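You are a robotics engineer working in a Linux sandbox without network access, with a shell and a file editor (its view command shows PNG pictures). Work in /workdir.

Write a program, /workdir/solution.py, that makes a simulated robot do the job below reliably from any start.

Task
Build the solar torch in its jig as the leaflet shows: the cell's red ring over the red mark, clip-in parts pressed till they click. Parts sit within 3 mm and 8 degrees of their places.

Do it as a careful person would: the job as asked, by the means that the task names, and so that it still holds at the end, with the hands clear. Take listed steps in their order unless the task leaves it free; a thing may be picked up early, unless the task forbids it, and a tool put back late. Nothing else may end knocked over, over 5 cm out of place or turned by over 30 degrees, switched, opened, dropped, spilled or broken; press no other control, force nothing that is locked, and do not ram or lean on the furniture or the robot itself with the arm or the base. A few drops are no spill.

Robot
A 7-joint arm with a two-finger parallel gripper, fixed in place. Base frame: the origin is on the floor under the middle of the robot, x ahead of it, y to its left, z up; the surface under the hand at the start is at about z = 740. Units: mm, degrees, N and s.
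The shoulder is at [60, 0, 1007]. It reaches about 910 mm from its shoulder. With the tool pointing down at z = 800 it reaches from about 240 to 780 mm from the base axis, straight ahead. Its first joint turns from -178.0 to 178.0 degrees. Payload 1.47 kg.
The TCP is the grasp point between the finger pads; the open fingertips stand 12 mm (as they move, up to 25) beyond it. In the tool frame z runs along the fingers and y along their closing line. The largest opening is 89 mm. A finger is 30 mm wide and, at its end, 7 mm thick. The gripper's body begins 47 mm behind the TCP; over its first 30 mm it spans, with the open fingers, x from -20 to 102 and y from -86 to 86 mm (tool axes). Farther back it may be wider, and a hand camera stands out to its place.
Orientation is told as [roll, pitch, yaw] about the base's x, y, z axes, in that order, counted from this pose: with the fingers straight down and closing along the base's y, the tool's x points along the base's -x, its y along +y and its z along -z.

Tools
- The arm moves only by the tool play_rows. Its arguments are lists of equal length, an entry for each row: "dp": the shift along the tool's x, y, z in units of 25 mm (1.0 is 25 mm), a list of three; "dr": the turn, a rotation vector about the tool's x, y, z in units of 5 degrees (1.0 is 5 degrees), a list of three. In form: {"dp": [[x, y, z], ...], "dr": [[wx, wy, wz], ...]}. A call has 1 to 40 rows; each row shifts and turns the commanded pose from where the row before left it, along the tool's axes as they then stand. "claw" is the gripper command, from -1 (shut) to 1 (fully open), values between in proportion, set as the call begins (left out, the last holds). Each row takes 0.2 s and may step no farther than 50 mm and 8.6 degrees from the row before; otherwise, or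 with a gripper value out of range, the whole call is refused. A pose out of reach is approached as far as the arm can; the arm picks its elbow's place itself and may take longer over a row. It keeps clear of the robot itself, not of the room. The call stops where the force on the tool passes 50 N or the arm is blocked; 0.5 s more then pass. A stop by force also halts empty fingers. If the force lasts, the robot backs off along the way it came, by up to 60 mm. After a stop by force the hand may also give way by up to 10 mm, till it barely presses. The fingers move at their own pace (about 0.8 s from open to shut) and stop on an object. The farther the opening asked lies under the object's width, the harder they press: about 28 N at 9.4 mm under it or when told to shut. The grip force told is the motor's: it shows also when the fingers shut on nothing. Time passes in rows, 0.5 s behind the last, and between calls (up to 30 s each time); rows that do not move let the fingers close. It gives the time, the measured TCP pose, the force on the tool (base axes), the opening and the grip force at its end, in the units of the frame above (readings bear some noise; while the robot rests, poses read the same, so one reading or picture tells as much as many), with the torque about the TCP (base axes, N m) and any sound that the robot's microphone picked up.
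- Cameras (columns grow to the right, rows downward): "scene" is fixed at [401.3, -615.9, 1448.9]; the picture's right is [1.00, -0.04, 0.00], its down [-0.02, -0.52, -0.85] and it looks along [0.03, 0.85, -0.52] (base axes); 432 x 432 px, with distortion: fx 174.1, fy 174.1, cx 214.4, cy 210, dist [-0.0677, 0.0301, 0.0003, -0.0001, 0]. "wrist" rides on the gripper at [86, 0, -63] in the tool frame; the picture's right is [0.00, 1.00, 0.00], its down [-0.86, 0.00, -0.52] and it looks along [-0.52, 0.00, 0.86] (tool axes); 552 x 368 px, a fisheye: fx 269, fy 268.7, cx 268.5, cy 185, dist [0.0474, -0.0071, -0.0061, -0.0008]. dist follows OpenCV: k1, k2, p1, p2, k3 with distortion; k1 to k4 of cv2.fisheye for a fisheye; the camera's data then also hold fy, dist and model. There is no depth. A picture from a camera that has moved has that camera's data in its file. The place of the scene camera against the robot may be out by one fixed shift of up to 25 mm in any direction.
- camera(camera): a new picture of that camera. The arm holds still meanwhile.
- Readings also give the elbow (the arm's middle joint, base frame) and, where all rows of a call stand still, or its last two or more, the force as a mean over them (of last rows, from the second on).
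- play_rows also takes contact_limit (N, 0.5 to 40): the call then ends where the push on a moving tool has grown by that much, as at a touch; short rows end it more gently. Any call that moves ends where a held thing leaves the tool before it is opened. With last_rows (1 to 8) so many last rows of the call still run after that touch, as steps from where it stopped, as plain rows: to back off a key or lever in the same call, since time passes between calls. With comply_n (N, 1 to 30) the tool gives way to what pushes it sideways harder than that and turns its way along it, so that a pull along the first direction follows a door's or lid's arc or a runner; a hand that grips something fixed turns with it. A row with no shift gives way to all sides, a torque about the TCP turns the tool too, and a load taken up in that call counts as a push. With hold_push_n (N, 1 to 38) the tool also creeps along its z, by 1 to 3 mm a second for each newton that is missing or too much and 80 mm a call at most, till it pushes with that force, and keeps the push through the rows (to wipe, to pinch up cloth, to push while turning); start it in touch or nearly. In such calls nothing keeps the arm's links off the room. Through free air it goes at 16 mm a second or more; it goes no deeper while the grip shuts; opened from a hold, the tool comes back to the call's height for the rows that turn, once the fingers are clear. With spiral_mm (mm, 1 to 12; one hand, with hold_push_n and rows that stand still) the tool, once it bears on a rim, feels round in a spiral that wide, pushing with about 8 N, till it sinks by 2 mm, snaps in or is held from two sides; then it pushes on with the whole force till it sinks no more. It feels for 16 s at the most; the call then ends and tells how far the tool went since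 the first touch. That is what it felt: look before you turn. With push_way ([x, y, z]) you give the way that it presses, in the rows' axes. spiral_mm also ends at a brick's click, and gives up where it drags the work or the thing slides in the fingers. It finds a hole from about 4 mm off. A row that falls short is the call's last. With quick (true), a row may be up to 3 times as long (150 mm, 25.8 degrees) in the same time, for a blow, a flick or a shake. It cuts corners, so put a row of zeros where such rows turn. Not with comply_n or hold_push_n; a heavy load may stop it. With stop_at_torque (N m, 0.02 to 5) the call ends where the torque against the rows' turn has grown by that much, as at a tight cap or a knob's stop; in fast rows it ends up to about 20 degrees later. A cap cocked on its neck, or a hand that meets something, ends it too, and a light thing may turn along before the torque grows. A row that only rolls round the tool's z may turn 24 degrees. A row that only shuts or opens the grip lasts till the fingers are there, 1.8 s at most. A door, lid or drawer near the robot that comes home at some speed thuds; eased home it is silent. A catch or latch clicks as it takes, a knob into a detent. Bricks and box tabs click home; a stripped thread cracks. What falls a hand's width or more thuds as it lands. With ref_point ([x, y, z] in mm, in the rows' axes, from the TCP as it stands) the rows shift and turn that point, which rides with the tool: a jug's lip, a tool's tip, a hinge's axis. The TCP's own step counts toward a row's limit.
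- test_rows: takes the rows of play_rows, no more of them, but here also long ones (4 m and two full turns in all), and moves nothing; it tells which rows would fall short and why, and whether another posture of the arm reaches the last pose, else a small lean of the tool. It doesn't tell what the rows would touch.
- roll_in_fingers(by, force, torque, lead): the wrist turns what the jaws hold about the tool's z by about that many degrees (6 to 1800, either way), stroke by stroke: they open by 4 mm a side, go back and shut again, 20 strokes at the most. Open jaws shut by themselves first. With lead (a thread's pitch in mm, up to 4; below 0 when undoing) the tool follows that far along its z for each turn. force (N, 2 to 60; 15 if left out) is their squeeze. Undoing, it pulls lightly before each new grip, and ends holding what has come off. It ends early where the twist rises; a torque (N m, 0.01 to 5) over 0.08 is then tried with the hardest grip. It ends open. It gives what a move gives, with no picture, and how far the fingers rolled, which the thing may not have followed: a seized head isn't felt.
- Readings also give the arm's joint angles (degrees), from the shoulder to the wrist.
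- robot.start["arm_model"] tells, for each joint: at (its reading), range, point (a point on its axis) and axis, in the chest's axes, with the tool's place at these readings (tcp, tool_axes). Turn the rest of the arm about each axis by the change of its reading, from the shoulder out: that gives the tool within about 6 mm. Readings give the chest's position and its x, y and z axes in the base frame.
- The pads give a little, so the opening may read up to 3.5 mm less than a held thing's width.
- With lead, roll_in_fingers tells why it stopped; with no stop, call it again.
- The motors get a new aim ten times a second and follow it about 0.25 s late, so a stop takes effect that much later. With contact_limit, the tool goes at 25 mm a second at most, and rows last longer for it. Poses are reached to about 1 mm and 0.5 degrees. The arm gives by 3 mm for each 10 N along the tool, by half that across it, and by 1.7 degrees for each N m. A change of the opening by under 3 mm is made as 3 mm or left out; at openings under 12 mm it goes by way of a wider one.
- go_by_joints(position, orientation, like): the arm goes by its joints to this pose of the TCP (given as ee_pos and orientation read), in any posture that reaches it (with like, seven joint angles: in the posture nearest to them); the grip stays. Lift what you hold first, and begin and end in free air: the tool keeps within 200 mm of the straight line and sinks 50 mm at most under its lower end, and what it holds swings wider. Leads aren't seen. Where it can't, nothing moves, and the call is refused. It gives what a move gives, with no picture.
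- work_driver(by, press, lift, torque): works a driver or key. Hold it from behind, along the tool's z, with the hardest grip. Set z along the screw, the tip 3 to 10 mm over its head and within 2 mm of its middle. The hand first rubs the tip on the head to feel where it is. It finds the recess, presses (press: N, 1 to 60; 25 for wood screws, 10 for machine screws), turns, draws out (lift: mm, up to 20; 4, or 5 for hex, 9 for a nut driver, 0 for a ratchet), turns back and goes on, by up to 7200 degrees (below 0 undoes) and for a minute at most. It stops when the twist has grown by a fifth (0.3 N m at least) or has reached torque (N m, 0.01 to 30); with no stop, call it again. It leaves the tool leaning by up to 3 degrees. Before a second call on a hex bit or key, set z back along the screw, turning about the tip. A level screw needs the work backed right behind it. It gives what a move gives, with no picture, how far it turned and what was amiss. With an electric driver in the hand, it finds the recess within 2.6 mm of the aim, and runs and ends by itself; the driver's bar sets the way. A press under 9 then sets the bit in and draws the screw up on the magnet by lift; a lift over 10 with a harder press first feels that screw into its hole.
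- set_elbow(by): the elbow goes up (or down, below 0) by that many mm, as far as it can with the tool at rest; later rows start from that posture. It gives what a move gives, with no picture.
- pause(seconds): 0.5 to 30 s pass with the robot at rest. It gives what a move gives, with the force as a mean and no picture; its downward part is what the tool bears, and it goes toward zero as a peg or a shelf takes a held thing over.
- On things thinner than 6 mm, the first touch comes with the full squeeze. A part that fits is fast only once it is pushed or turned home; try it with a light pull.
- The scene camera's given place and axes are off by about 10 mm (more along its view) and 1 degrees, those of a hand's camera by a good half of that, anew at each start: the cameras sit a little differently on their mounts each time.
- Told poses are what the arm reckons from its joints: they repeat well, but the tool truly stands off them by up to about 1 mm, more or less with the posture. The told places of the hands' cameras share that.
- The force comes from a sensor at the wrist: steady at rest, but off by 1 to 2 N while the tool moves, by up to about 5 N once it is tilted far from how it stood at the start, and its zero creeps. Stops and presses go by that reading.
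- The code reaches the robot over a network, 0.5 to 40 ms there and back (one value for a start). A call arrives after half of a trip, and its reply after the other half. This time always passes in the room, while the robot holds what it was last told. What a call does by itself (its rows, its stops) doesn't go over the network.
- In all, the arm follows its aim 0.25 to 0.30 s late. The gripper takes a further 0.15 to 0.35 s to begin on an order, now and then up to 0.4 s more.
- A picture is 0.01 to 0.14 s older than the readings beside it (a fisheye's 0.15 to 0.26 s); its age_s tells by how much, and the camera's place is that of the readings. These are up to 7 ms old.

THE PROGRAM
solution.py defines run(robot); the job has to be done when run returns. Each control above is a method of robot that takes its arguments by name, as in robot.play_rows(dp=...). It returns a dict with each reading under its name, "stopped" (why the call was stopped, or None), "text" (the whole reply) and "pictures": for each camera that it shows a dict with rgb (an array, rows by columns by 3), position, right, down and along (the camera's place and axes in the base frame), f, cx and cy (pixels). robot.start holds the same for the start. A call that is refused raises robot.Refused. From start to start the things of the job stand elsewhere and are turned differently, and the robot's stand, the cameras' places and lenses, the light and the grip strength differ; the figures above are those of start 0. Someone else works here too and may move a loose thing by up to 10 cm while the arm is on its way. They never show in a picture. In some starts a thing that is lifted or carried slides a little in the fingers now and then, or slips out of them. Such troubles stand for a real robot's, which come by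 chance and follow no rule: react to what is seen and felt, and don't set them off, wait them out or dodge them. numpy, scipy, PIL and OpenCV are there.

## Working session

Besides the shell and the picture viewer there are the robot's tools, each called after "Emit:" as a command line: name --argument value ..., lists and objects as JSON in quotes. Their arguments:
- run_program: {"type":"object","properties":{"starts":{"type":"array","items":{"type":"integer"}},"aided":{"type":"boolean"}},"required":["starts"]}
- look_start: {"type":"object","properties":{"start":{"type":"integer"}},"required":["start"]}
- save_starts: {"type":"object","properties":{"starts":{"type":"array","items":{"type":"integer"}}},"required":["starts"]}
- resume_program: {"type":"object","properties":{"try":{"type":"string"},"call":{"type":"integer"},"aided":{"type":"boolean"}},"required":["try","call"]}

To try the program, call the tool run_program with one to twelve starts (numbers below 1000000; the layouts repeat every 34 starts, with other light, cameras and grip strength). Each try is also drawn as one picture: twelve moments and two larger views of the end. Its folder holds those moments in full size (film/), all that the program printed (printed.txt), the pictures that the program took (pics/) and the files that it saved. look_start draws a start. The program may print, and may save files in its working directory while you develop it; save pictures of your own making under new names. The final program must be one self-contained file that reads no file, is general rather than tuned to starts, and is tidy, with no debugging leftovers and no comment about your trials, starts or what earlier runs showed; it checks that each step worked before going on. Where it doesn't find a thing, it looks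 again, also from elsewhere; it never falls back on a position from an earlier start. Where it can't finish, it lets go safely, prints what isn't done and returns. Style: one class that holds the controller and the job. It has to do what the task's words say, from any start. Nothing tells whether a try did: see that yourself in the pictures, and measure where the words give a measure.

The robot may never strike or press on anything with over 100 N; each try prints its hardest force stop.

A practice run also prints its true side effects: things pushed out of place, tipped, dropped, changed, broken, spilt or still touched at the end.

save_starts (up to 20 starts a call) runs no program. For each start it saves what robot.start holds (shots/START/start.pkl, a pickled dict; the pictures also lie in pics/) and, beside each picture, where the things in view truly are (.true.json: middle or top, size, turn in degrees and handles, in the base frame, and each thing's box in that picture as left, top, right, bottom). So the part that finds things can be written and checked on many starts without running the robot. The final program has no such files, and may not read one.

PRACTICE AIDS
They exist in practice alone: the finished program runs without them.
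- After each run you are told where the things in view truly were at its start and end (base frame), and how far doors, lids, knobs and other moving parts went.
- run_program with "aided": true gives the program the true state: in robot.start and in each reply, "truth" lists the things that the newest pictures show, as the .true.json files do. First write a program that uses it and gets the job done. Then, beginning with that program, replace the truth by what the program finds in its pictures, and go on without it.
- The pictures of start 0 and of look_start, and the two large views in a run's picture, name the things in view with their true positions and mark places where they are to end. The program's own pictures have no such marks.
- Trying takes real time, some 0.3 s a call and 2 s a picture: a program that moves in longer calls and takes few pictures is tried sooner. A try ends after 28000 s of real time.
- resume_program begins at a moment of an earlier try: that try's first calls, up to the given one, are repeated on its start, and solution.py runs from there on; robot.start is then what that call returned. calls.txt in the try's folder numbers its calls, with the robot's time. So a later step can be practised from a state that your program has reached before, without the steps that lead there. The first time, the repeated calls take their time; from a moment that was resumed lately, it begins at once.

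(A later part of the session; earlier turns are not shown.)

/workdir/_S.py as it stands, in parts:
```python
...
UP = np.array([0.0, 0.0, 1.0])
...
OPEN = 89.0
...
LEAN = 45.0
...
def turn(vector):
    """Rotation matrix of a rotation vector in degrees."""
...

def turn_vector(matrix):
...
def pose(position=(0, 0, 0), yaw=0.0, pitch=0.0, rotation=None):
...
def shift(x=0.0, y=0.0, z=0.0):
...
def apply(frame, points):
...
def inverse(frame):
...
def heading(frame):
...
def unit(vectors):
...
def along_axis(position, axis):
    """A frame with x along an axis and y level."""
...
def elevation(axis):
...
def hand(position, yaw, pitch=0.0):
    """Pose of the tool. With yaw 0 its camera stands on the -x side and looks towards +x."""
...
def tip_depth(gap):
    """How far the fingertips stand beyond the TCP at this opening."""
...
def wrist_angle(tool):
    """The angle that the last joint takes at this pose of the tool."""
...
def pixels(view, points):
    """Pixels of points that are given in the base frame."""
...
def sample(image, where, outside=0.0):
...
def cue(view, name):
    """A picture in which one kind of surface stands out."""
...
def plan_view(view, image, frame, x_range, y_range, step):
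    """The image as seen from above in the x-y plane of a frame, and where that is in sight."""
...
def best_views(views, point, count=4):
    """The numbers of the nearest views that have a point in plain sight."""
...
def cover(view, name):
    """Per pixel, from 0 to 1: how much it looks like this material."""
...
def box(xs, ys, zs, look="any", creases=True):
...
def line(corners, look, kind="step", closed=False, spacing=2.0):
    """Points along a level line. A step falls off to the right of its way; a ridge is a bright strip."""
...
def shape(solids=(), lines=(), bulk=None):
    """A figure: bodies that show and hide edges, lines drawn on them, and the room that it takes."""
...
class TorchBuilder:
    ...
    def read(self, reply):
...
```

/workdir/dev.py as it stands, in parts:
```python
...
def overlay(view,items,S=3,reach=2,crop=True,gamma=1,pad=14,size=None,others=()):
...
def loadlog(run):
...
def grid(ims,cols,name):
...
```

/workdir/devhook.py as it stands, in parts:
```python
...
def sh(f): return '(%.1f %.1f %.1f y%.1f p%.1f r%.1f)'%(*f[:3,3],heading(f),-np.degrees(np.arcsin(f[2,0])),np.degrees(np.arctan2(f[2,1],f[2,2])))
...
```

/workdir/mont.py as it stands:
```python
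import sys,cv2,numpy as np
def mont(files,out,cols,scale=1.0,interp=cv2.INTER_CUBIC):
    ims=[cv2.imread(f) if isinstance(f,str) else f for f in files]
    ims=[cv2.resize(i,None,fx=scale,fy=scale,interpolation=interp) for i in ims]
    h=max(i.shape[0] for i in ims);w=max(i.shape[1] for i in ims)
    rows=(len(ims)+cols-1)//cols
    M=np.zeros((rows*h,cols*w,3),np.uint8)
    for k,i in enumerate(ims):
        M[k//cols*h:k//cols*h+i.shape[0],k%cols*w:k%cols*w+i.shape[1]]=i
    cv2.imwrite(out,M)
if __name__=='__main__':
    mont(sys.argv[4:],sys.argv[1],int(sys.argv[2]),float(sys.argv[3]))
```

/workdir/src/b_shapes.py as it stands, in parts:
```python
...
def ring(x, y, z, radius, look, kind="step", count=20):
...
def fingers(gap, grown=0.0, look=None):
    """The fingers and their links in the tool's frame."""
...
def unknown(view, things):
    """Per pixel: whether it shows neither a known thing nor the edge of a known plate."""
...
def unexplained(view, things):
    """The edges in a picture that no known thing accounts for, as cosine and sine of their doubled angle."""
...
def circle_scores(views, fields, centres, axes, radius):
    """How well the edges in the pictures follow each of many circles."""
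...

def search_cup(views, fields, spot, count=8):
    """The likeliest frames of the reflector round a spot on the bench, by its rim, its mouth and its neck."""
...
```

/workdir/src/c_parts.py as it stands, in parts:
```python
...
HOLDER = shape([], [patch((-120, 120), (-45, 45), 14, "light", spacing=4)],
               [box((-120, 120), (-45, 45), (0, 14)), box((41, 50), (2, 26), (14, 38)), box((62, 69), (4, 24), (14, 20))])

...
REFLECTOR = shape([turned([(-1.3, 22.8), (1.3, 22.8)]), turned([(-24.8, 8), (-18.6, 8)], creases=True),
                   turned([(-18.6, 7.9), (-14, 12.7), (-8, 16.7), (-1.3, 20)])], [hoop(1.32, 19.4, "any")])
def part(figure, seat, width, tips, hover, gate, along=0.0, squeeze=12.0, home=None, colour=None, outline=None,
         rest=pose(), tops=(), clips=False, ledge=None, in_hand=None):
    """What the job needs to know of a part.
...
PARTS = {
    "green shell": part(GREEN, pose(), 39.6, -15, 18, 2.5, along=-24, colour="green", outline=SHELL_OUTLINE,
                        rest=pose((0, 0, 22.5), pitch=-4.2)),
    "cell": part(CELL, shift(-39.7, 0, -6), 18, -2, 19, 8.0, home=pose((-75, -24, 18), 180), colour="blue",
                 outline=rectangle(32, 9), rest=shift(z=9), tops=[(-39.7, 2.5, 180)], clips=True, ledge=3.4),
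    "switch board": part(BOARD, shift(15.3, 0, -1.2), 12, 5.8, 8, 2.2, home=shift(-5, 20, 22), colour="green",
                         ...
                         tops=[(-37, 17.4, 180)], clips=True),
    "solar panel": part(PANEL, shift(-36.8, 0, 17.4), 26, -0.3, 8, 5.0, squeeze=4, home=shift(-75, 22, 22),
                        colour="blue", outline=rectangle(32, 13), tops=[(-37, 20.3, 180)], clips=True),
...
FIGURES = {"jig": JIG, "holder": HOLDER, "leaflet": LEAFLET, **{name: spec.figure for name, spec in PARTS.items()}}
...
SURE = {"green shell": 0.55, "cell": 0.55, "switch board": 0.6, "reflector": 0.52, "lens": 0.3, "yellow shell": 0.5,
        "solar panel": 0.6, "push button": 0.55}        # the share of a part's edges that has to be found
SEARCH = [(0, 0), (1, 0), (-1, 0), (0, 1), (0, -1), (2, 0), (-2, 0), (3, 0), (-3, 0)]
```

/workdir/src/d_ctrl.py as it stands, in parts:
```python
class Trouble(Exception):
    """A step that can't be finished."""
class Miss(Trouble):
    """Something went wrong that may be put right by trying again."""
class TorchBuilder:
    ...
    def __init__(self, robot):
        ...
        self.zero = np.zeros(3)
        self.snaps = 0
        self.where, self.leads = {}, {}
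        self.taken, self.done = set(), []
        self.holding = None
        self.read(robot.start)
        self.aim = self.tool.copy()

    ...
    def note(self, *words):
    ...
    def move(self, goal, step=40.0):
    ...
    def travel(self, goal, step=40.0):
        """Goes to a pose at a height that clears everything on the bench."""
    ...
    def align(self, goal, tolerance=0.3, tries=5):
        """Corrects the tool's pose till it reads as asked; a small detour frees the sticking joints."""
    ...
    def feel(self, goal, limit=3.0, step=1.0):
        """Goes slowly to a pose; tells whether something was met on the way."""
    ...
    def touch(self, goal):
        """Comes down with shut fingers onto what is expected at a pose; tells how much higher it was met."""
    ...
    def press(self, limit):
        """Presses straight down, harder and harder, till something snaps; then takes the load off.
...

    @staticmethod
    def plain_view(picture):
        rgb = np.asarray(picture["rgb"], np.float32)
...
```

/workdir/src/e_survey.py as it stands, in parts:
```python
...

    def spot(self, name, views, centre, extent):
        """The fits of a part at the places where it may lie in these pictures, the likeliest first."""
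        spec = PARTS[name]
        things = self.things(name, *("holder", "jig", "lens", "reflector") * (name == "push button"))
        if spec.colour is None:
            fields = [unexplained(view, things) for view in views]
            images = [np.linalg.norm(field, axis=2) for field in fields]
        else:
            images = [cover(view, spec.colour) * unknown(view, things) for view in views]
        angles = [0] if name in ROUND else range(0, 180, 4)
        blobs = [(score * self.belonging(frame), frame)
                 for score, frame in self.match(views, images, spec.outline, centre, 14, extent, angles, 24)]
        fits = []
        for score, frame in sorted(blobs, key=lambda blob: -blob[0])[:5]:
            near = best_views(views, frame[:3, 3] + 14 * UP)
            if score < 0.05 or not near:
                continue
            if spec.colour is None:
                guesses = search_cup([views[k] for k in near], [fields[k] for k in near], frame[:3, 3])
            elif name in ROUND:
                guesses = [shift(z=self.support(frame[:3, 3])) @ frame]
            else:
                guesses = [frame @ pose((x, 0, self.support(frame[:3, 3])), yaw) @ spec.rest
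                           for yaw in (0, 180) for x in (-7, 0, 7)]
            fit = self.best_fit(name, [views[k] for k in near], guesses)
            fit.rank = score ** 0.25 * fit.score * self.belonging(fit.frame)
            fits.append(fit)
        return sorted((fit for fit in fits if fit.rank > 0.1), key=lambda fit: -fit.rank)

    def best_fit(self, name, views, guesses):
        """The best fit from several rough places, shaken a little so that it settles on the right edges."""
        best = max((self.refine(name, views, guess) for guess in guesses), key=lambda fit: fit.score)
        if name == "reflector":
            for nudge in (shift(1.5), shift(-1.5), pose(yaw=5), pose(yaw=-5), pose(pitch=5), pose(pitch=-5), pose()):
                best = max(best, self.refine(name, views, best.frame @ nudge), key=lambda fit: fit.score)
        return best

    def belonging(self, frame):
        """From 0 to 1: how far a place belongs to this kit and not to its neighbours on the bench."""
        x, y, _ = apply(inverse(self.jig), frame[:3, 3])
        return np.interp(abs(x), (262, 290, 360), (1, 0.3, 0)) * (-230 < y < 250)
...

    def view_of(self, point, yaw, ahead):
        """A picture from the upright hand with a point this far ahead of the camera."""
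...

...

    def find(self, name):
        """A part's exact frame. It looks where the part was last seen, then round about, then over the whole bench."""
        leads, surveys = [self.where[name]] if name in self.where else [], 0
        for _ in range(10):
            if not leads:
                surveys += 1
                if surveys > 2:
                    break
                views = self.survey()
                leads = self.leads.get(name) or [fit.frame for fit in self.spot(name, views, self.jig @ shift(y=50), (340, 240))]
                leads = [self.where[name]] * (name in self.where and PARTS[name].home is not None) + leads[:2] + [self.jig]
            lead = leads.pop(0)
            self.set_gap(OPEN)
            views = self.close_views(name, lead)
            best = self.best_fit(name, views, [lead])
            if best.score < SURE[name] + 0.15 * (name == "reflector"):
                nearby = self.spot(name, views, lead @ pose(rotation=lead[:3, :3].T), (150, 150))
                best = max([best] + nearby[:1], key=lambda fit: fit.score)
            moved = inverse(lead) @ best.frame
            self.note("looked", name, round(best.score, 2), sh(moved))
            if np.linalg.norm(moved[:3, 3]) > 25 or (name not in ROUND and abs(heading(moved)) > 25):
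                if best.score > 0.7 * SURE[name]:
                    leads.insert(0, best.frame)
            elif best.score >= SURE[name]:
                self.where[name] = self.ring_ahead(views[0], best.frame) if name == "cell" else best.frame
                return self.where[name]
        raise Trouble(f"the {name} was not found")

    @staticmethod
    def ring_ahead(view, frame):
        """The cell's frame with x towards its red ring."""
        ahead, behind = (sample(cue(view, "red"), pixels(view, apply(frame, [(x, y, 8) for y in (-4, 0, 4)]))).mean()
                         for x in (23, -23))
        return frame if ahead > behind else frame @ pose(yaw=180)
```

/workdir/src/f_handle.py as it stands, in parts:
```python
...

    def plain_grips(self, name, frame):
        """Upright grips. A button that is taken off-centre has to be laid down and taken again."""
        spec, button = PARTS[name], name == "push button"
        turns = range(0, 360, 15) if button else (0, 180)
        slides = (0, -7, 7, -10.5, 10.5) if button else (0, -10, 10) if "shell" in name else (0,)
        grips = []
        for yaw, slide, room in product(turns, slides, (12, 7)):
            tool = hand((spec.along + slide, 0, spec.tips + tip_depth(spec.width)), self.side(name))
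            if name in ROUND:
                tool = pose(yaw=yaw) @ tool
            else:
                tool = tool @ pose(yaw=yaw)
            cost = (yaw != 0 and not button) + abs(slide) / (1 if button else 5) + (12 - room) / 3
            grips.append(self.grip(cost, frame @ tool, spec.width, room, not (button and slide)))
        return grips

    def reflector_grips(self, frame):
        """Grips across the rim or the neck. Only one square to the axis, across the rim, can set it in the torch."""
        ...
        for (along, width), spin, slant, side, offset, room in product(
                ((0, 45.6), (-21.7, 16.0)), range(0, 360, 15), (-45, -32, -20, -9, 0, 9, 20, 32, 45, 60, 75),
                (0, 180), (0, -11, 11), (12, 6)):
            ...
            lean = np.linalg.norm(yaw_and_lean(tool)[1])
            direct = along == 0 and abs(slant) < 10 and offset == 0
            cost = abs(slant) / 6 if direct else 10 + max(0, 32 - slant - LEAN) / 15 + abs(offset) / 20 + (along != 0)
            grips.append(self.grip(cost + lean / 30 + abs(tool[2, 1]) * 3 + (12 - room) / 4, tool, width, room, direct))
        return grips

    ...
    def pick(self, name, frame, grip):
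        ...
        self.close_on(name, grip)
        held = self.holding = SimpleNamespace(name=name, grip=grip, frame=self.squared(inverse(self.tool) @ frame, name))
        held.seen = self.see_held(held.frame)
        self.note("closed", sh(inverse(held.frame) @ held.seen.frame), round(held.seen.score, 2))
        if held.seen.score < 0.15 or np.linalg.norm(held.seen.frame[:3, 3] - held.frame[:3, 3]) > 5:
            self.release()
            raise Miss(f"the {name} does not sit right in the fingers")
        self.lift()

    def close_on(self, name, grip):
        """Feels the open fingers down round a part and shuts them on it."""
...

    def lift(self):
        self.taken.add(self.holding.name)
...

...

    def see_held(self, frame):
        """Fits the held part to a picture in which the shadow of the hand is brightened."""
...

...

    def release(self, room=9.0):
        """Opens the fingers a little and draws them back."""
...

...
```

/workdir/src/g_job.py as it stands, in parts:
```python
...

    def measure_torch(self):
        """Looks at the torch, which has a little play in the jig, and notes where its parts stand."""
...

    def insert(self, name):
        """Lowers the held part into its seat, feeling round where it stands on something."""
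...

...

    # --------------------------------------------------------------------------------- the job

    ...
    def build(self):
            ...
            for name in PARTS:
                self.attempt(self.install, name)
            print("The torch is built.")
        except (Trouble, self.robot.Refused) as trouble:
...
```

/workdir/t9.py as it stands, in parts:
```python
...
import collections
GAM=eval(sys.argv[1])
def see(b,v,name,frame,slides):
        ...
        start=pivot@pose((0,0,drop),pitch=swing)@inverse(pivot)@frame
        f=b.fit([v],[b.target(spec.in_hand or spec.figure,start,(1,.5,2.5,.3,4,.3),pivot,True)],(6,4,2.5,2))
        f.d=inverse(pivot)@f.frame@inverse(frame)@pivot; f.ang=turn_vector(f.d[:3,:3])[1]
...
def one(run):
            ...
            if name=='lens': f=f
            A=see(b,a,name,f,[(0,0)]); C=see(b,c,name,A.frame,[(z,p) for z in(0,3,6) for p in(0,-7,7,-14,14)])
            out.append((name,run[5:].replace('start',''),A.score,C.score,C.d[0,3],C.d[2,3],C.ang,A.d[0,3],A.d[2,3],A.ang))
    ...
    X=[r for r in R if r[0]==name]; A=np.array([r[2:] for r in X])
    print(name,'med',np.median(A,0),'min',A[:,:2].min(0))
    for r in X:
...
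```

```bash
cd /workdir; python3 - <<'E'
s=open('t9.py').read()
s=s.replace("(1,.5,2.5,.3,4,.3)","(1,.5,2.5,.3,4 if name in SW else .3,.3)").replace("GAM=eval","SW=('green shell','yellow shell','reflector')\nGAM=eval")
s=s.replace("C=see(b,c,name,A.frame,[(z,p) for z in(0,3,6) for p in(0,-7,7,-14,14)])","C=see(b,c,name,f,[(z,p) for z in(0,3,6) for p in((0,-7,7,-14,14) if name in SW else (0,))])")
s=s.replace("print(name,'med',np.median(A,0),","print(name,'med',np.median(A,0),'mad',1.5*np.median(np.abs(A-np.median(A,0)),0)[2:5],")
open('t9.py','w').write(s)
E
python3 t9.py "['switch board','push button']"
```

```text
green shell med [ 0.85  0.82  0.27 -0.52  0.31  0.51 -0.64  0.58] mad [0.37 0.52 0.34] min [0.74 0.68]
     029_1 [ 0.89  0.84 -0.03 -1.64  0.27]
     030_19 [  0.83   0.96  -1.18   0.62 -11.73]
cell med [ 0.75  0.9   0.54 -0.04 -0.03  0.1   0.1  -0.  ] mad [0.25 0.4  0.01] min [0.67 0.6 ]
     030_18 [ 0.75  0.92  0.53  3.02 -0.02]
switch board med [ 0.51  0.63 -0.16 -0.01 -0.   -0.1  -0.49  0.  ] mad [0.17 1.06 0.  ] min [0.3  0.45]
     028_7 [ 0.3   0.6  -0.22  1.82 -0.  ]
     029_2 [ 0.48  0.7  -0.18  1.86 -0.01]
     030_18 [ 0.35  0.65 -0.36 -1.77  0.  ]
reflector med [ 0.68  0.76  0.02  0.17  0.08 -0.03 -0.04 -0.06] mad [0.13 0.55 0.77] min [0.32 0.43]
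     028_5 [ 0.43  0.83  0.64  0.39 11.3 ]
     029_1 [0.57 0.54 0.05 0.24 5.  ]
     029_10 [ 0.45  0.46 -0.08 -0.31  4.86]
     030_17 [  0.32   0.46   0.06  -0.34 -11.82]
lens med [ 0.56  0.6  -0.15 -0.25  0.   -0.06 -0.18  0.  ] mad [0.1  0.74 0.01] min [0.52 0.44]
yellow shell med [ 0.71  0.74 -0.23  0.34  0.86 -0.03  0.19  0.97] mad [0.22 0.58 0.23] min [0.65 0.67]
     028_8 [ 0.65  0.71 -0.94  1.65  0.86]
     030_18 [0.76 0.72 0.27 5.58 1.09]
solar panel med [ 0.56  0.65  0.47  0.77 -0.01 -0.03 -0.07 -0.01] mad [0.23 0.53 0.01] min [0.41 0.58]
     028_6 [ 0.57  0.62  0.53  1.44 -0.01]
     028_7 [0.56 0.64 0.14 2.52 0.  ]
     029_14 [ 0.59  0.65 -0.16  2.45  0.  ]
push button med [ 0.5   0.4  -0.   -0.04 -0.   -0.02 -0.   -0.  ] mad [0.08 0.44 0.  ] min [0.4  0.35]
     029_12 [0.65 0.4  0.06 3.27 0.  ]
```

```bash
cd /workdir; cat > t10.py <<'E'
from dev import *
b,vs=loadlog('runs/030_start21'); H=b.where['holder']
print('button',apply(inverse(H),b.where['push button'][:3,3]),apply(inverse(H),np.array([109,-642,760.])))
V=[v for v in vs if v.tag.startswith('view_of') and sample(v.clear,pixels(v,apply(H,[(50,14,20)])))[0]>.9]
V=sorted(V,key=lambda v:np.linalg.norm(v.pose[:3,3]-apply(H,(50,14,20))))[:6]
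ims=[]
for v in V:
    print(apply(inverse(H),v.pose[:3,3]).round())
    im=overlay(v,[(shape([box(*q) for q in Q]),H)],S=6,reach=1,gamma=1.3,pad=16,size=(500,440)) if (Q:=eval(sys.argv[1])) else None
    ims.append(im)
grid(ims,3,'a')
E
python3 t10.py "[((41,50),(2,26),(14,38)),((62,69),(4,24),(14,20))]"
```

```text
button [59.11 24.46 13.78] [59.07 24.99 20.11]
[ 40.  19. 185.]
[ 10.  15. 184.]
[ -5.  20. 184.]
[121.  30. 184.]
[123.  30. 185.]
[ 53. -96. 185.]
```

View /workdir/v/a.png

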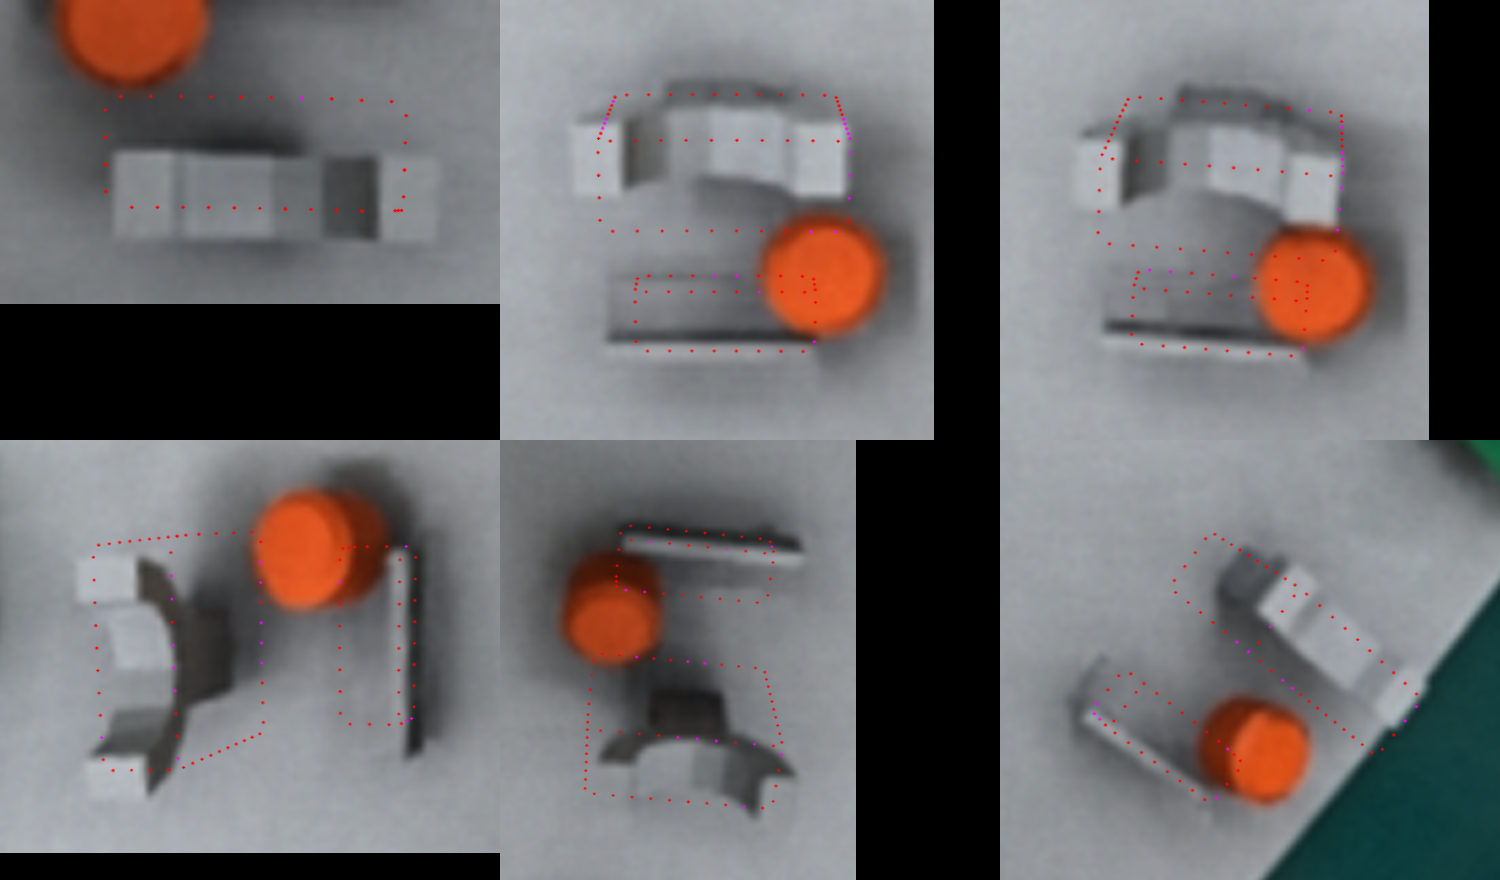

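```bash
cd /workdir; cat > t11.py <<'E'
from dev import *
b,vs=loadlog('runs/030_start21'); H=b.where['holder']
V=[v for v in vs if v.tag.startswith('view_of') and sample(v.clear,pixels(v,apply(H,[(50,14,20)])))[0]>.9]
V=sorted(V,key=lambda v:np.linalg.norm(v.pose[:3,3]-apply(H,(50,14,20))))[:6]
ims=[]
for z in (38,21):
  for k in (0,1,3,4):
    im,_=plan_view(V[k],V[k].rgb,H@shift(z=z),(30,80),(-8,36),0.125)
    im=(255*(im/255)**1.3).clip(0,255).astype(np.uint8)[...,::-1].copy()
    for x in range(30,80,5): cv2.line(im,(8*(x-30),0),(8*(x-30),400),(255,0,0) if x%10 else (0,0,255),1) if x%10==0 else None; cv2.putText(im,str(x),(8*(x-30),12),0,.4,(0,0,0))
    for y in range(0,36,10): cv2.line(im,(0,8*(y+8)),(400,8*(y+8)),(0,0,255),1); cv2.putText(im,str(y),(0,8*(y+8)),0,.4,(0,0,0))
    ims.append(im)
grid(ims,4,'a')
E
python3 t11.py
```

```text
(no output)
```

View /workdir/v/a.png

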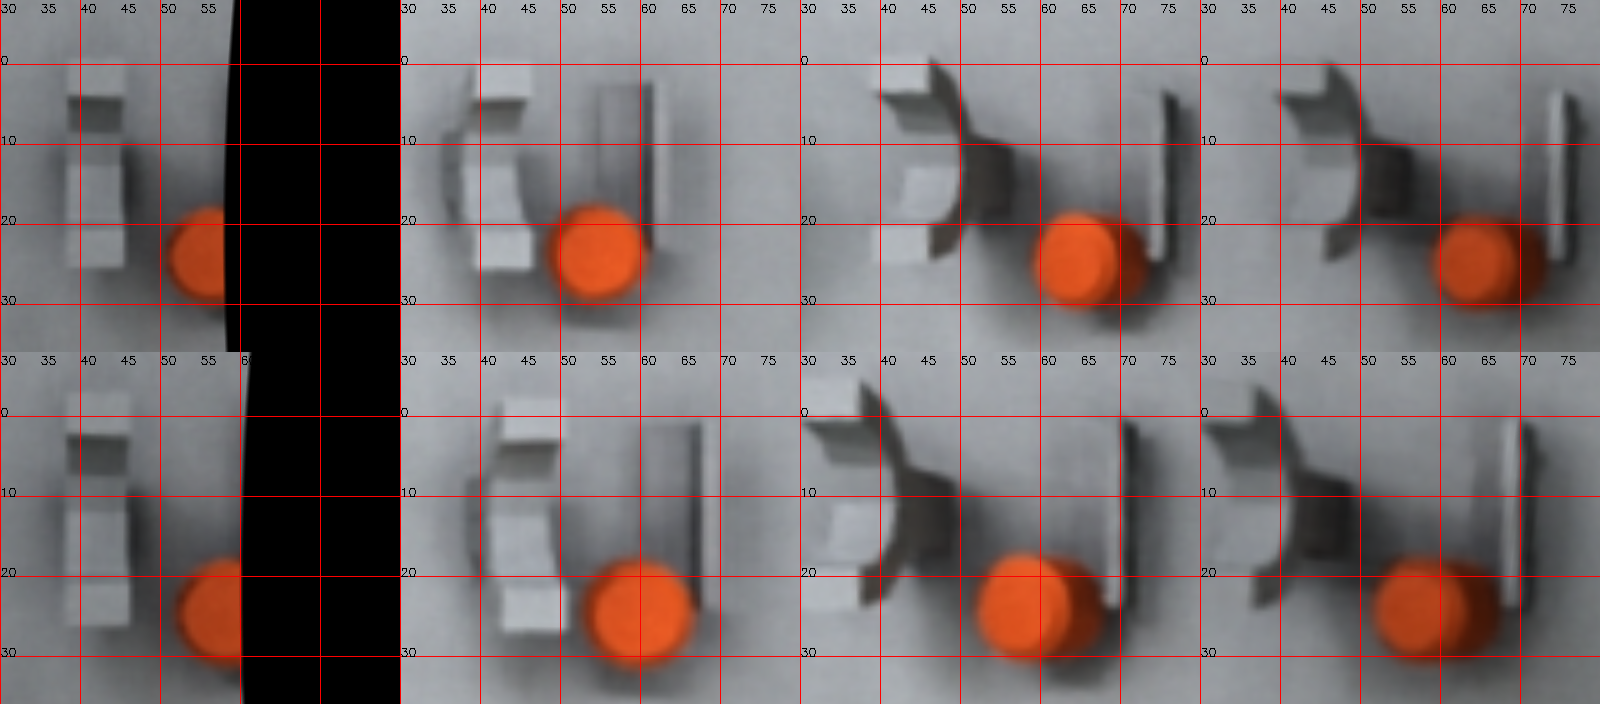

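```bash
cd /workdir; python3 - <<'E'
p='src/b_shapes.py'; s=open(p).read()
s=s[:s.index('def search_cup')]+'''def evolve(rate, images, centres, axes, lever, count):
    """Breeds the best of many middles and axes, on ever sharper images, and returns them as frames."""
    random = np.random.default_rng(0)
    for blur, spread, keep, cell in ((3.5, 2.5, 1000, 3), (2.5, 2.0, 600, 3), (2.0, 1.3, 400, 3), (1.5, 0.8, 200, 4),
                                     (1.0, 0.5, 100, 4), (1.0, 0, count, 6)):
        order = np.argsort(-rate([cv2.GaussianBlur(image, (0, 0), blur) for image in images], centres, axes))
        niche = np.round(np.hstack([centres, lever * axes]) / cell)[order]
        best = order[np.sort(np.unique(niche, axis=0, return_index=True)[1])[:keep]]
        jitter = np.tile(np.arange(12) > 0, len(best))[:, None] * spread
        centres = np.repeat(centres[best], 12, 0) + jitter * random.normal(size=(len(jitter), 3))
        axes = unit(np.repeat(axes[best], 12, 0) + jitter / lever * random.normal(size=(len(jitter), 3)))
    return [along_axis(centre, axis) for centre, axis in zip(centres[::12], axes[::12])]


def search_cup(views, fields, spot, height):
    """The likeliest frames of the reflector, by its rim, mouth and neck, resting up to a height over a spot."""
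    def rate(blurred, centres, axes):
        return sum(weight * circle_scores(views, blurred, centres + x * axes, axes, radius)
                   for x, radius, weight in ((0, 22.8, 2), (1.3, 19.4, 1), (-24.8, 8, 1)))

    random = np.random.default_rng(1)
    axes = unit(random.normal(size=(20000, 3)))
    level = np.hypot(axes[:, 0], axes[:, 1])
    resting = np.maximum(23 * level + 1.3, 25 * axes[:, 2] + 8 * level)
    centres = spot + random.uniform((-22, -22, -1), (22, 22, height), axes.shape) + resting[:, None] * UP
    return evolve(rate, fields, centres + axes * [8, 8, 0], axes, 23, 8)


def search_outline(views, covers, outline, spot):
    """The likeliest frames, at any height and slope round a spot, of an outline that is filled with a colour."""
    corners = np.column_stack([outline, np.zeros(len(outline))])
    border = line(corners, None, closed=True, spacing=np.ptp(corners[:, 0]) / 8).points[:, :2]
    size = np.abs(border).max(0)
    points = np.vstack([border * (1 - 2.5 / size), border * (1 + 4 / size)])
    weights = np.repeat([1.0, -0.7], len(border))

    def rate(blurred, centres, axes):
        across = unit(np.cross(UP, axes))
        at = centres[:, None] + points[:, :1] * axes[:, None] + points[:, 1:] * across[:, None]
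        return sum(sample(image, pixels(view, at)) for view, image in zip(views, blurred)) @ weights

    random = np.random.default_rng(1)
    axes = unit(random.normal(size=(12000, 3)) * [1, 1, 0.25])
    return evolve(rate, covers, spot + random.uniform((-20, -20, 0), (20, 20, 70), axes.shape), axes, size[0], 4)
'''
open(p,'w').write(s)

p='src/c_parts.py'; s=open(p).read()
s=s.replace("[box((-120, 120), (-45, 45), (0, 14)), box((41, 50), (2, 26), (14, 38)), box((62, 69), (4, 24), (14, 20))])",
"""[box((-120, 120), (-45, 45), (0, 14)), box((38.7, 46), (-0.5, 25.5), (14, 38)),
                box((60, 69.7), (1, 24), (14, 16.5)), box((67.5, 69.7), (1, 24), (14, 20.5)),
                box((-11, 1), (14, 26), (14, 21.5))])""")
s=s.replace("26, -0.3, 8, 5.0","26, -0.3, 8, 4.0")
s=s.replace('''ROUND =''','''SWINGING = ("green shell", "reflector", "yellow shell")       # these are held away from their middle of mass
ROUND =''')
open(p,'w').write(s)

p='src/d_ctrl.py'; s=open(p).read()
s=s.replace("self.taken, self.done = set(), []","self.taken, self.astray, self.done = set(), set(), []")
open(p,'w').write(s)

p='src/e_survey.py'; s=open(p).read()
a=s.index('    def spot(self'); b=s.index('    def view_of')
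s=s[:a]+'''    def spot(self, name, views, centre, extent):
        """The fits of a part at the places where it may lie in these pictures, the likeliest first."""
        spec, astray = PARTS[name], name in self.astray
        things = self.things(name)
        if spec.colour is None:
            fields = [unexplained(view, things) for view in views]
            images = [np.linalg.norm(field, axis=2) for field in fields]
        else:
            alike = [(FIGURES[other], frame) for other, frame in self.where.items() if other != name
                     and (other == "leaflet" or other in PARTS and PARTS[other].colour == spec.colour)]
            fields = images = [cover(view, spec.colour) * unknown(view, alike) for view in views]
        angles = [0] if name in ROUND else range(0, 180, 4)
        blobs = [(score * self.belonging(name, frame), frame)
                 for score, frame in self.match(views, images, spec.outline, centre, 14, extent, angles, 24)]
        fits = []
        for score, frame in sorted(blobs, key=lambda blob: -blob[0])[:5]:
            near = best_views(views, frame[:3, 3] + 14 * UP)
            if score >= 0.05 and near:
                close = [views[k] for k in near]
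                fit = self.best_fit(name, close, self.guesses(name, close, [fields[k] for k in near], frame))
                fit.rank = score ** 0.25 * fit.score * self.belonging(name, fit.frame)
                fits.append(fit)
        return sorted((fit for fit in fits if fit.rank > 0.1), key=lambda fit: -fit.rank)

    def guesses(self, name, views, fields, blob):
        """Rough frames of a part that shows as a blob on the map of the bench."""
        spec, astray = PARTS[name], name in self.astray
        if spec.colour is None:
            return search_cup(views, fields, blob[:3, 3], 45 if astray else 15)
        flips = (0,) if name in ROUND else (0, 180)
        frames = [blob @ pose((x, 0, self.support(blob[:3, 3])), yaw) @ spec.rest for yaw in flips for x in (-7, 0, 7)]
        if astray and len(views) > 1:
            heights = np.vstack([body.corners for body in spec.figure.bulk])[:, 2]
            middle = (heights.min() + heights.max()) / 2 * ("shell" in name or name in ROUND)
            frames += [frame @ pose(rotation=turn([roll, 0, 0]) @ turn([0, 0, yaw])) @ shift(z=-middle)
                       for frame in search_outline(views, fields, spec.outline, blob[:3, 3])
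                       for yaw in flips for roll in (0, -20, 20)]
        return frames

    def best_fit(self, name, views, guesses):
        """The best fit from several rough places, shaken a little so that it settles on the right edges."""
        best = max((self.refine(name, views, guess) for guess in guesses), key=lambda fit: fit.score)
        if name == "reflector" or name in self.astray:
            for nudge in (shift(1.5), shift(-1.5), shift(z=2), shift(z=-2), pose(yaw=5), pose(yaw=-5), pose(pitch=5),
                          pose(pitch=-5), pose()):
                best = max(best, self.refine(name, views, best.frame @ nudge), key=lambda fit: fit.score)
        return best

    def belonging(self, name, frame):
        """From 0 to 1: how likely a thing at this place is the part and not a like one of a neighbouring kit."""
        x, y, _ = apply(inverse(self.jig), frame[:3, 3])
        return np.interp(abs(x), (262, 290, 360), (1, 0.3, 0) if name in ROUND else (1, 0.8, 0.5)) * (-230 < y < 260)

    def support(self, point):
        """The height over the bench of the plate that lies under a point."""
        for name, (x, y, top) in (("jig", (107, 39, 8)), ("holder", (120, 45, 14))):
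            if (np.abs(apply(inverse(self.where[name]), point)[:2]) < (x, y)).all():
                return top
        return 0

    def refine(self, name, views, frame):
        """Fits a part to the pictures from a rough place."""
        screens = [(FIGURES[other], self.where[other]) for other in ("jig", "holder", "green shell", "yellow shell")
                   if other in self.where and other not in self.done and not ("shell" in name and "shell" in other)]
        if name == "reflector":
            target = self.target(REFLECTOR, frame, (3, 3, 3, 0, 8, 8), frame)
        elif name in self.astray and len(views) > 1:
            target = self.target(PARTS[name].figure, frame, (4, 4, 4, 8 * (name != "cell"), 6, 4), frame)
        else:
            rise = 3 * (name in ROUND and len(views) > 1)
            target = self.target(PARTS[name].figure, frame, (5, 5, rise, 0, 0, 4 * (name not in ROUND)))
        fit = self.fit(views, [target], (7, 4, 2.5, 2)[name == "reflector":], screens)
        if name in ("cell", "reflector"):
            fit.frame = along_axis(fit.frame[:3, 3], fit.frame[:3, 0])
        lowest = min(apply(fit.frame, body.corners)[:, 2].min() for body in fit.figure.bulk) - self.table
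        highest = 65 if name in self.astray else 25
        fit.score *= np.interp(lowest, (-10, -4, highest, highest + 15), (0, 1, 1, 0))
        if name == "reflector":
            behind = fit.points[:, 0] < -5
            fit.score *= min(1, (fit.matched[behind].sum() + 2) / (behind.sum() + 4) / 0.45)
        return fit

'''+s[b:]
s=s.replace('''        spec, astray = PARTS[name], name in self.astray
        things = self.things(name)
        if spec.colour is None:
            fields = [unexplained(view, things) for view in views]''','''        spec = PARTS[name]
        if spec.colour is None:
            fields = [unexplained(view, self.things(name)) for view in views]''')
s=s.replace('''        if name == "reflector":
            yaws = heading(self.jig) - 90 + np.array([-115, 0, 115]) * np.copysign(1, wrist_angle(self.tool))
            return [self.view_of(apply(frame, (-8, 0, 0)), yaw, 80) for yaw in yaws]''','''        if name == "reflector" or name in self.astray:
            yaws = heading(self.jig) - 90 + np.array([-115, 0, 115]) * np.copysign(1, wrist_angle(self.tool))
            return [self.view_of(apply(frame, (-8 * (name == "reflector"), 0, 0)), yaw, 80) for yaw in yaws]''')
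a=s.index('    def find(self'); b=s.index('    @staticmethod\n    def ring_ahead')
s=s[:a]+'''    def find(self, name):
        """A part's exact frame. It looks where the part was last seen, then round about, then over the whole bench."""
        leads, surveys = [self.where[name]] if name in self.where else [], 0
        for _ in range(10):
            if not leads:
                surveys += 1
                if surveys > 2:
                    break
                self.astray.add(name)
                views = self.survey()
                leads = [fit.frame for fit in self.spot(name, views, self.jig @ shift(y=50), (340, 240))[:2]] + [self.jig]
            lead = leads.pop(0)
            self.set_gap(OPEN)
            views = self.close_views(name, lead)
            best = self.best_fit(name, views, [lead])
            if best.score < SURE[name] + 0.15 * (len(views) > 2):
                nearby = self.spot(name, views, lead @ pose(rotation=lead[:3, :3].T), (150, 150))
                best = max([best] + nearby[:1], key=lambda fit: fit.score)
            moved = inverse(lead) @ best.frame
            self.note("looked", name, round(best.score, 2), sh(inverse(self.jig) @ best.frame))
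            if np.linalg.norm(moved[:3, 3]) > 25 or (len(views) == 1 and abs(heading(moved)) > 25):
                if best.score > 0.7 * SURE[name]:
                    leads.insert(0, best.frame)
            elif best.score >= SURE[name]:
                self.where[name] = self.ring_ahead(views, best.frame) if name == "cell" else best.frame
                return self.where[name]
        raise Trouble(f"the {name} was not found")

    @staticmethod
    def ring_ahead(views, frame):
        """The cell's frame with x towards its red ring."""
        ahead, behind = (sum(sample(cue(view, "red"), pixels(view, apply(frame, [(x, y, 8) for y in (-4, 0, 4)]))).sum()
                             for view in views) for x in (23, -23))
        return frame if ahead > behind else frame @ pose(yaw=180)
'''
open(p,'w').write(s)

p='src/f_handle.py'; s=open(p).read()
a=s.index('    def plain_grips'); b=s.index('    def reflector_grips')
s=s[:a]+'''    def plain_grips(self, name, frame):
        """Grips square to a part. A button that is taken off-centre or high up has to be laid down and taken again."""
        spec, button = PARTS[name], name == "push button"
        turns = range(0, 360, 15) if button else (0, 180)
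        slides = (0, -6, 6, -10.5, 10.5) if button or name in self.astray else (0, -10, 10) if "shell" in name else (0,)
        rises = (0, 2, 3.7) if button else (0, 1.2) if name == "solar panel" else (0, 8) if name == "green shell" else (0,)
        grips = []
        for yaw, slide, rise, room in product(turns, slides, rises, (12, 7)):
            tool = hand((spec.along + slide, 0, spec.tips + rise + tip_depth(spec.width)), self.side(name))
            tool = frame @ (pose(yaw=yaw) @ tool if name in ROUND else tool @ pose(yaw=yaw))
            direct = not (button and (slide or rise))
            cost = (yaw != 0 and not button) + abs(slide) / 5 + 2 * rise + (12 - room) / 3 + 5 * (not direct)
            if -tool[2, 2] > np.cos(np.radians(LEAN)):
                grips.append(self.grip(cost, tool, spec.width, room, direct))
        return grips

'''+s[b:]
s=s.replace('''            direct = along == 0 and abs(slant) < 10 and offset == 0
            cost = abs(slant) / 6 if direct else 10 + max(0, 32 - slant - LEAN) / 15 + abs(offset) / 20 + (along != 0)
''','''            direct = along == slant == offset == 0
            cost = 0 if direct else 10 + max(0, 32 - slant - LEAN) / 15 + abs(offset) / 20 + (along != 0)
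''').replace("(-45, -32, -20, -9, 0, 9, 20, 32, 45, 60, 75)","(-45, -32, -16, 0, 16, 32, 45, 60, 75)")
a=s.index('        held = self.holding = SimpleNamespace'); b=s.index('    def close_on')
s=s[:a]+'''        self.holding = SimpleNamespace(name=name, grip=grip, frame=self.squared(inverse(self.tool) @ frame, name))
        self.taken.add(name)
        self.astray.discard(name)
        del self.where[name]
        self.move(shift(z=25) @ self.tool, 5)
        self.check_grip()

'''+s[b:]
a=s.index('    def lift(self)'); b=s.index('    @staticmethod\n    def squared')
s=s[:a]+s[b:]
a=s.index('    def see_held'); b=s.index('    def release')
s=s[:a]+'''    def check_held(self):
        """Looks at the held part, and follows it if it has slid down or swung between the fingers."""
        self.check_grip()
        held, view = self.holding, self.look()
        spec, swings = PARTS[held.name], held.name in SWINGING
        if spec.width < 15:
            view.rgb = 24 * np.sqrt(view.rgb)       # a small part lies in the shadow of the fingers
        pivot, slack, fits = shift(z=tip_depth(self.gap) - 4), (1, 0.5, 2.5, 0.3, 4 if swings else 0.3, 0.3), []
        for drop, swing in product((0, 3, 6), (0, -7, 7, -14, 14, -21, 21) if swings else (0,)):
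            start = pivot @ pose((0, 0, drop), pitch=swing) @ inverse(pivot) @ held.frame
            fit = self.fit([view], [self.target(spec.in_hand or spec.figure, start, slack, pivot, True)])
            slide = inverse(pivot) @ fit.frame @ inverse(held.frame) @ pivot
            fit.drop, fit.swing = slide[2, 3], abs(turn_vector(slide[:3, :3])[1])
            fits.append(fit)
        best = max(fits, key=lambda fit: fit.score - 0.02 * abs(fit.drop) - 0.006 * fit.swing)
        self.note("held", held.name, round(best.drop, 1), round(best.swing, 1), round(best.score, 2))
        if best.score < 0.2:
            raise Miss(f"the {held.name} does not sit right in the fingers")
        if best.drop > 2 or best.swing > 3.5:
            held.frame = best.frame
        if held.name == "reflector" and abs(elevation(held.frame[:3, 0])) > 8:
            raise Miss("the reflector has swung in the fingers")

'''+s[b:]
open(p,'w').write(s)

p='src/g_job.py'; s=open(p).read()
a=s.index('    def insert(self'); b=s.index('    # --------------------------------------------------------------------------------- the job')
s=s[:a]+'''    def seat_for(self, name, held):
        """A part's seat; of the like turns of a symmetric part, the one that suits the way it is held."""
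        seat = self.torch @ PARTS[name].seat
        if name in ("switch board", "solar panel", "push button"):
            return max((seat, seat @ pose(yaw=180)), key=lambda frame: (frame @ inverse(held))[:3, 0] @ self.torch[:3, 0])
        return seat

    def insert(self, name):
        """Lowers the held part into its seat, feeling round where it stands on something."""
        spec, held = PARTS[name], self.holding
        seat = self.seat_for(name, held.frame)
        self.travel(shift(z=spec.hover + 22) @ seat @ inverse(held.frame), 25)
        for dx, dy in SEARCH:
            self.check_held()
            goal = seat @ shift(dx, dy) @ inverse(held.frame)
            self.zero = self.force.copy()
            if self.feel(shift(z=spec.hover) @ goal, step=3):
                raise Miss(f"the {name} met something over its seat")
            self.align(shift(z=spec.hover) @ goal)
            self.zero = self.force.copy()
            self.feel(shift(z=-2.5) @ goal)
            self.check_grip()
            height = (self.tool @ held.frame)[2, 3] - seat[2, 3]
            tips = apply(self.tool, [(x, 0, tip_depth(self.gap)) for x in (-15, 15)])[:, 2].min() - self.torch[2, 3]
            self.note("lowered", dx, dy, sh(inverse(seat) @ self.tool @ held.frame), round(tips, 1), self.reply.get("heard"))
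            if height < spec.gate or (spec.ledge is not None and tips < spec.ledge + 1.4):
                self.move(self.tool @ shift(z=-0.4))
                self.where[name] = seat
                return
            self.move(shift(z=spec.hover + 5 - height) @ self.tool, 3)
        raise Miss(f"the {name} does not go into its seat")

    def lies_in_seat(self, name, frame, height):
        """Whether a part's frame is that of its seat, or stands straight over it by no more than a height."""
        off = inverse(self.torch @ PARTS[name].seat) @ frame
        if name in ("switch board", "solar panel") and abs(heading(off)) > 90:
            off = off @ pose(yaw=180)
        skew = np.degrees(np.arccos(np.clip(off[2, 2] if name == "push button" else off[0, 0], -1, 1)))
        return np.linalg.norm(off[:2, 3]) < 2.5 and off[2, 3] < height and skew < 6

    def stands_home(self, name):
        """Touches a part from above, presses a clip-in part till it clicks, and tells whether it is down."""
        spec, down = PARTS[name], True
        for x, top, yaw in spec.tops:
            height = first = self.touch(self.torch @ hand((x, 0, top + tip_depth(0)), yaw))
            if spec.clips and height < 9:
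                height -= self.press(36)
            self.note("top", name, round(first, 1), round(height, 1), self.snaps)
            self.move(shift(z=14) @ self.tool, 5)
            down &= abs(height) < 1.7
        return down and (self.snaps > 0 or not spec.clips)

    def looks_home(self, name):
        """Whether a picture shows the part in its seat."""
        view = self.measure_torch("yellow shell" if "yellow shell" in self.done + [name] else "green shell")
        seat = self.torch @ PARTS[name].seat
        fit = self.fit([view], [self.target(PARTS[name].figure, seat, (2, 2, 1, 1, 2, 2))], (4, 2.5, 2))
        self.note("seated", name, sh(inverse(seat) @ fit.frame), round(fit.score, 2))
        return bool(PARTS[name].tops) or (fit.score > 0.3 and self.lies_in_seat(name, fit.frame, 2))

    def install(self, name):
        """Sets a part in the torch, unless it has come to lie there already, and checks that it is home."""
        if not (name in self.astray and self.lies_in_seat(name, self.find(name), 7)):
            self.fetch(name)
            self.insert(name)
            self.release()
        if not (self.stands_home(name) and self.looks_home(name)):
            self.astray.add(name)
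            raise Miss(f"the {name} is not home")
        self.done.append(name)
        self.where.update({other: self.torch @ PARTS[other].seat for other in self.done})

'''+s[b:]
a=s.index('    def measure_torch'); b=s.index('    def seat_for')
s=s[:a]+'''    def measure_torch(self, shell):
        """Looks where the torch stands, as it has a little play in the jig, and returns the picture."""
        self.set_gap(OPEN)
        view = self.view_of(apply(self.torch, (20, 0, 0)), heading(self.torch) + 180, 65)
        inside = [(PARTS[name].figure, self.torch @ PARTS[name].seat) for name in self.done
                  if list(PARTS).index(name) > list(PARTS).index(shell)]
        fit = self.fit([view], [self.target(PARTS[shell].figure, self.torch, (1.5, 1.5, 0, 0, 0, 0.7))], (4, 2.5, 2), inside)
        self.note("torch", sh(inverse(self.jig) @ fit.frame), round(fit.score, 2))
        if fit.score > 0.4:
            self.torch = fit.frame
        return view

'''+s[b:]
s=s.replace('''            self.holding = None
        if self.tool''','''            self.astray.add(held.name)
            self.holding = None
        if self.tool''')
s=s.replace('''                self.attempt(self.install, name)
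''','''                self.snaps = 0
                self.attempt(self.install, name)
''')
open(p,'w').write(s)
E
grep -n "def pick" -A22 src/f_handle.py
```

```text
91:    def pick(self, name, frame, grip):
92-        """Takes a part and lifts it."""
93-        self.set_gap(grip.opening)
94-        self.travel(self.backed(grip.tool))
95-        self.move(grip.tool @ shift(z=-45), 15)
96-        last = self.refine(name, [self.look()], frame)
97-        self.note("last look", sh(inverse(frame) @ last.frame), round(last.score, 2))
98-        if last.score < 0.5 * SURE[name] or np.linalg.norm(last.frame[:3, 3] - frame[:3, 3]) > 4:
99-            raise Miss(f"the {name} is no longer where it was")
100-        if name == "lens" and frame[:3, 0] @ grip.tool[:3, 0] > 0:
101-            frame = frame @ pose(yaw=180)
102-        self.close_on(name, grip)
103-        self.holding = SimpleNamespace(name=name, grip=grip, frame=self.squared(inverse(self.tool) @ frame, name))
104-        self.taken.add(name)
105-        self.astray.discard(name)
106-        del self.where[name]
107-        self.move(shift(z=25) @ self.tool, 5)
108-        self.check_grip()
109-
110-    def close_on(self, name, grip):
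111-        """Feels the open fingers down round a part and shuts them on it."""
112-        self.zero = self.force.copy()
113-        met = self.feel(grip.tool @ shift(z=-6), step=3)
```

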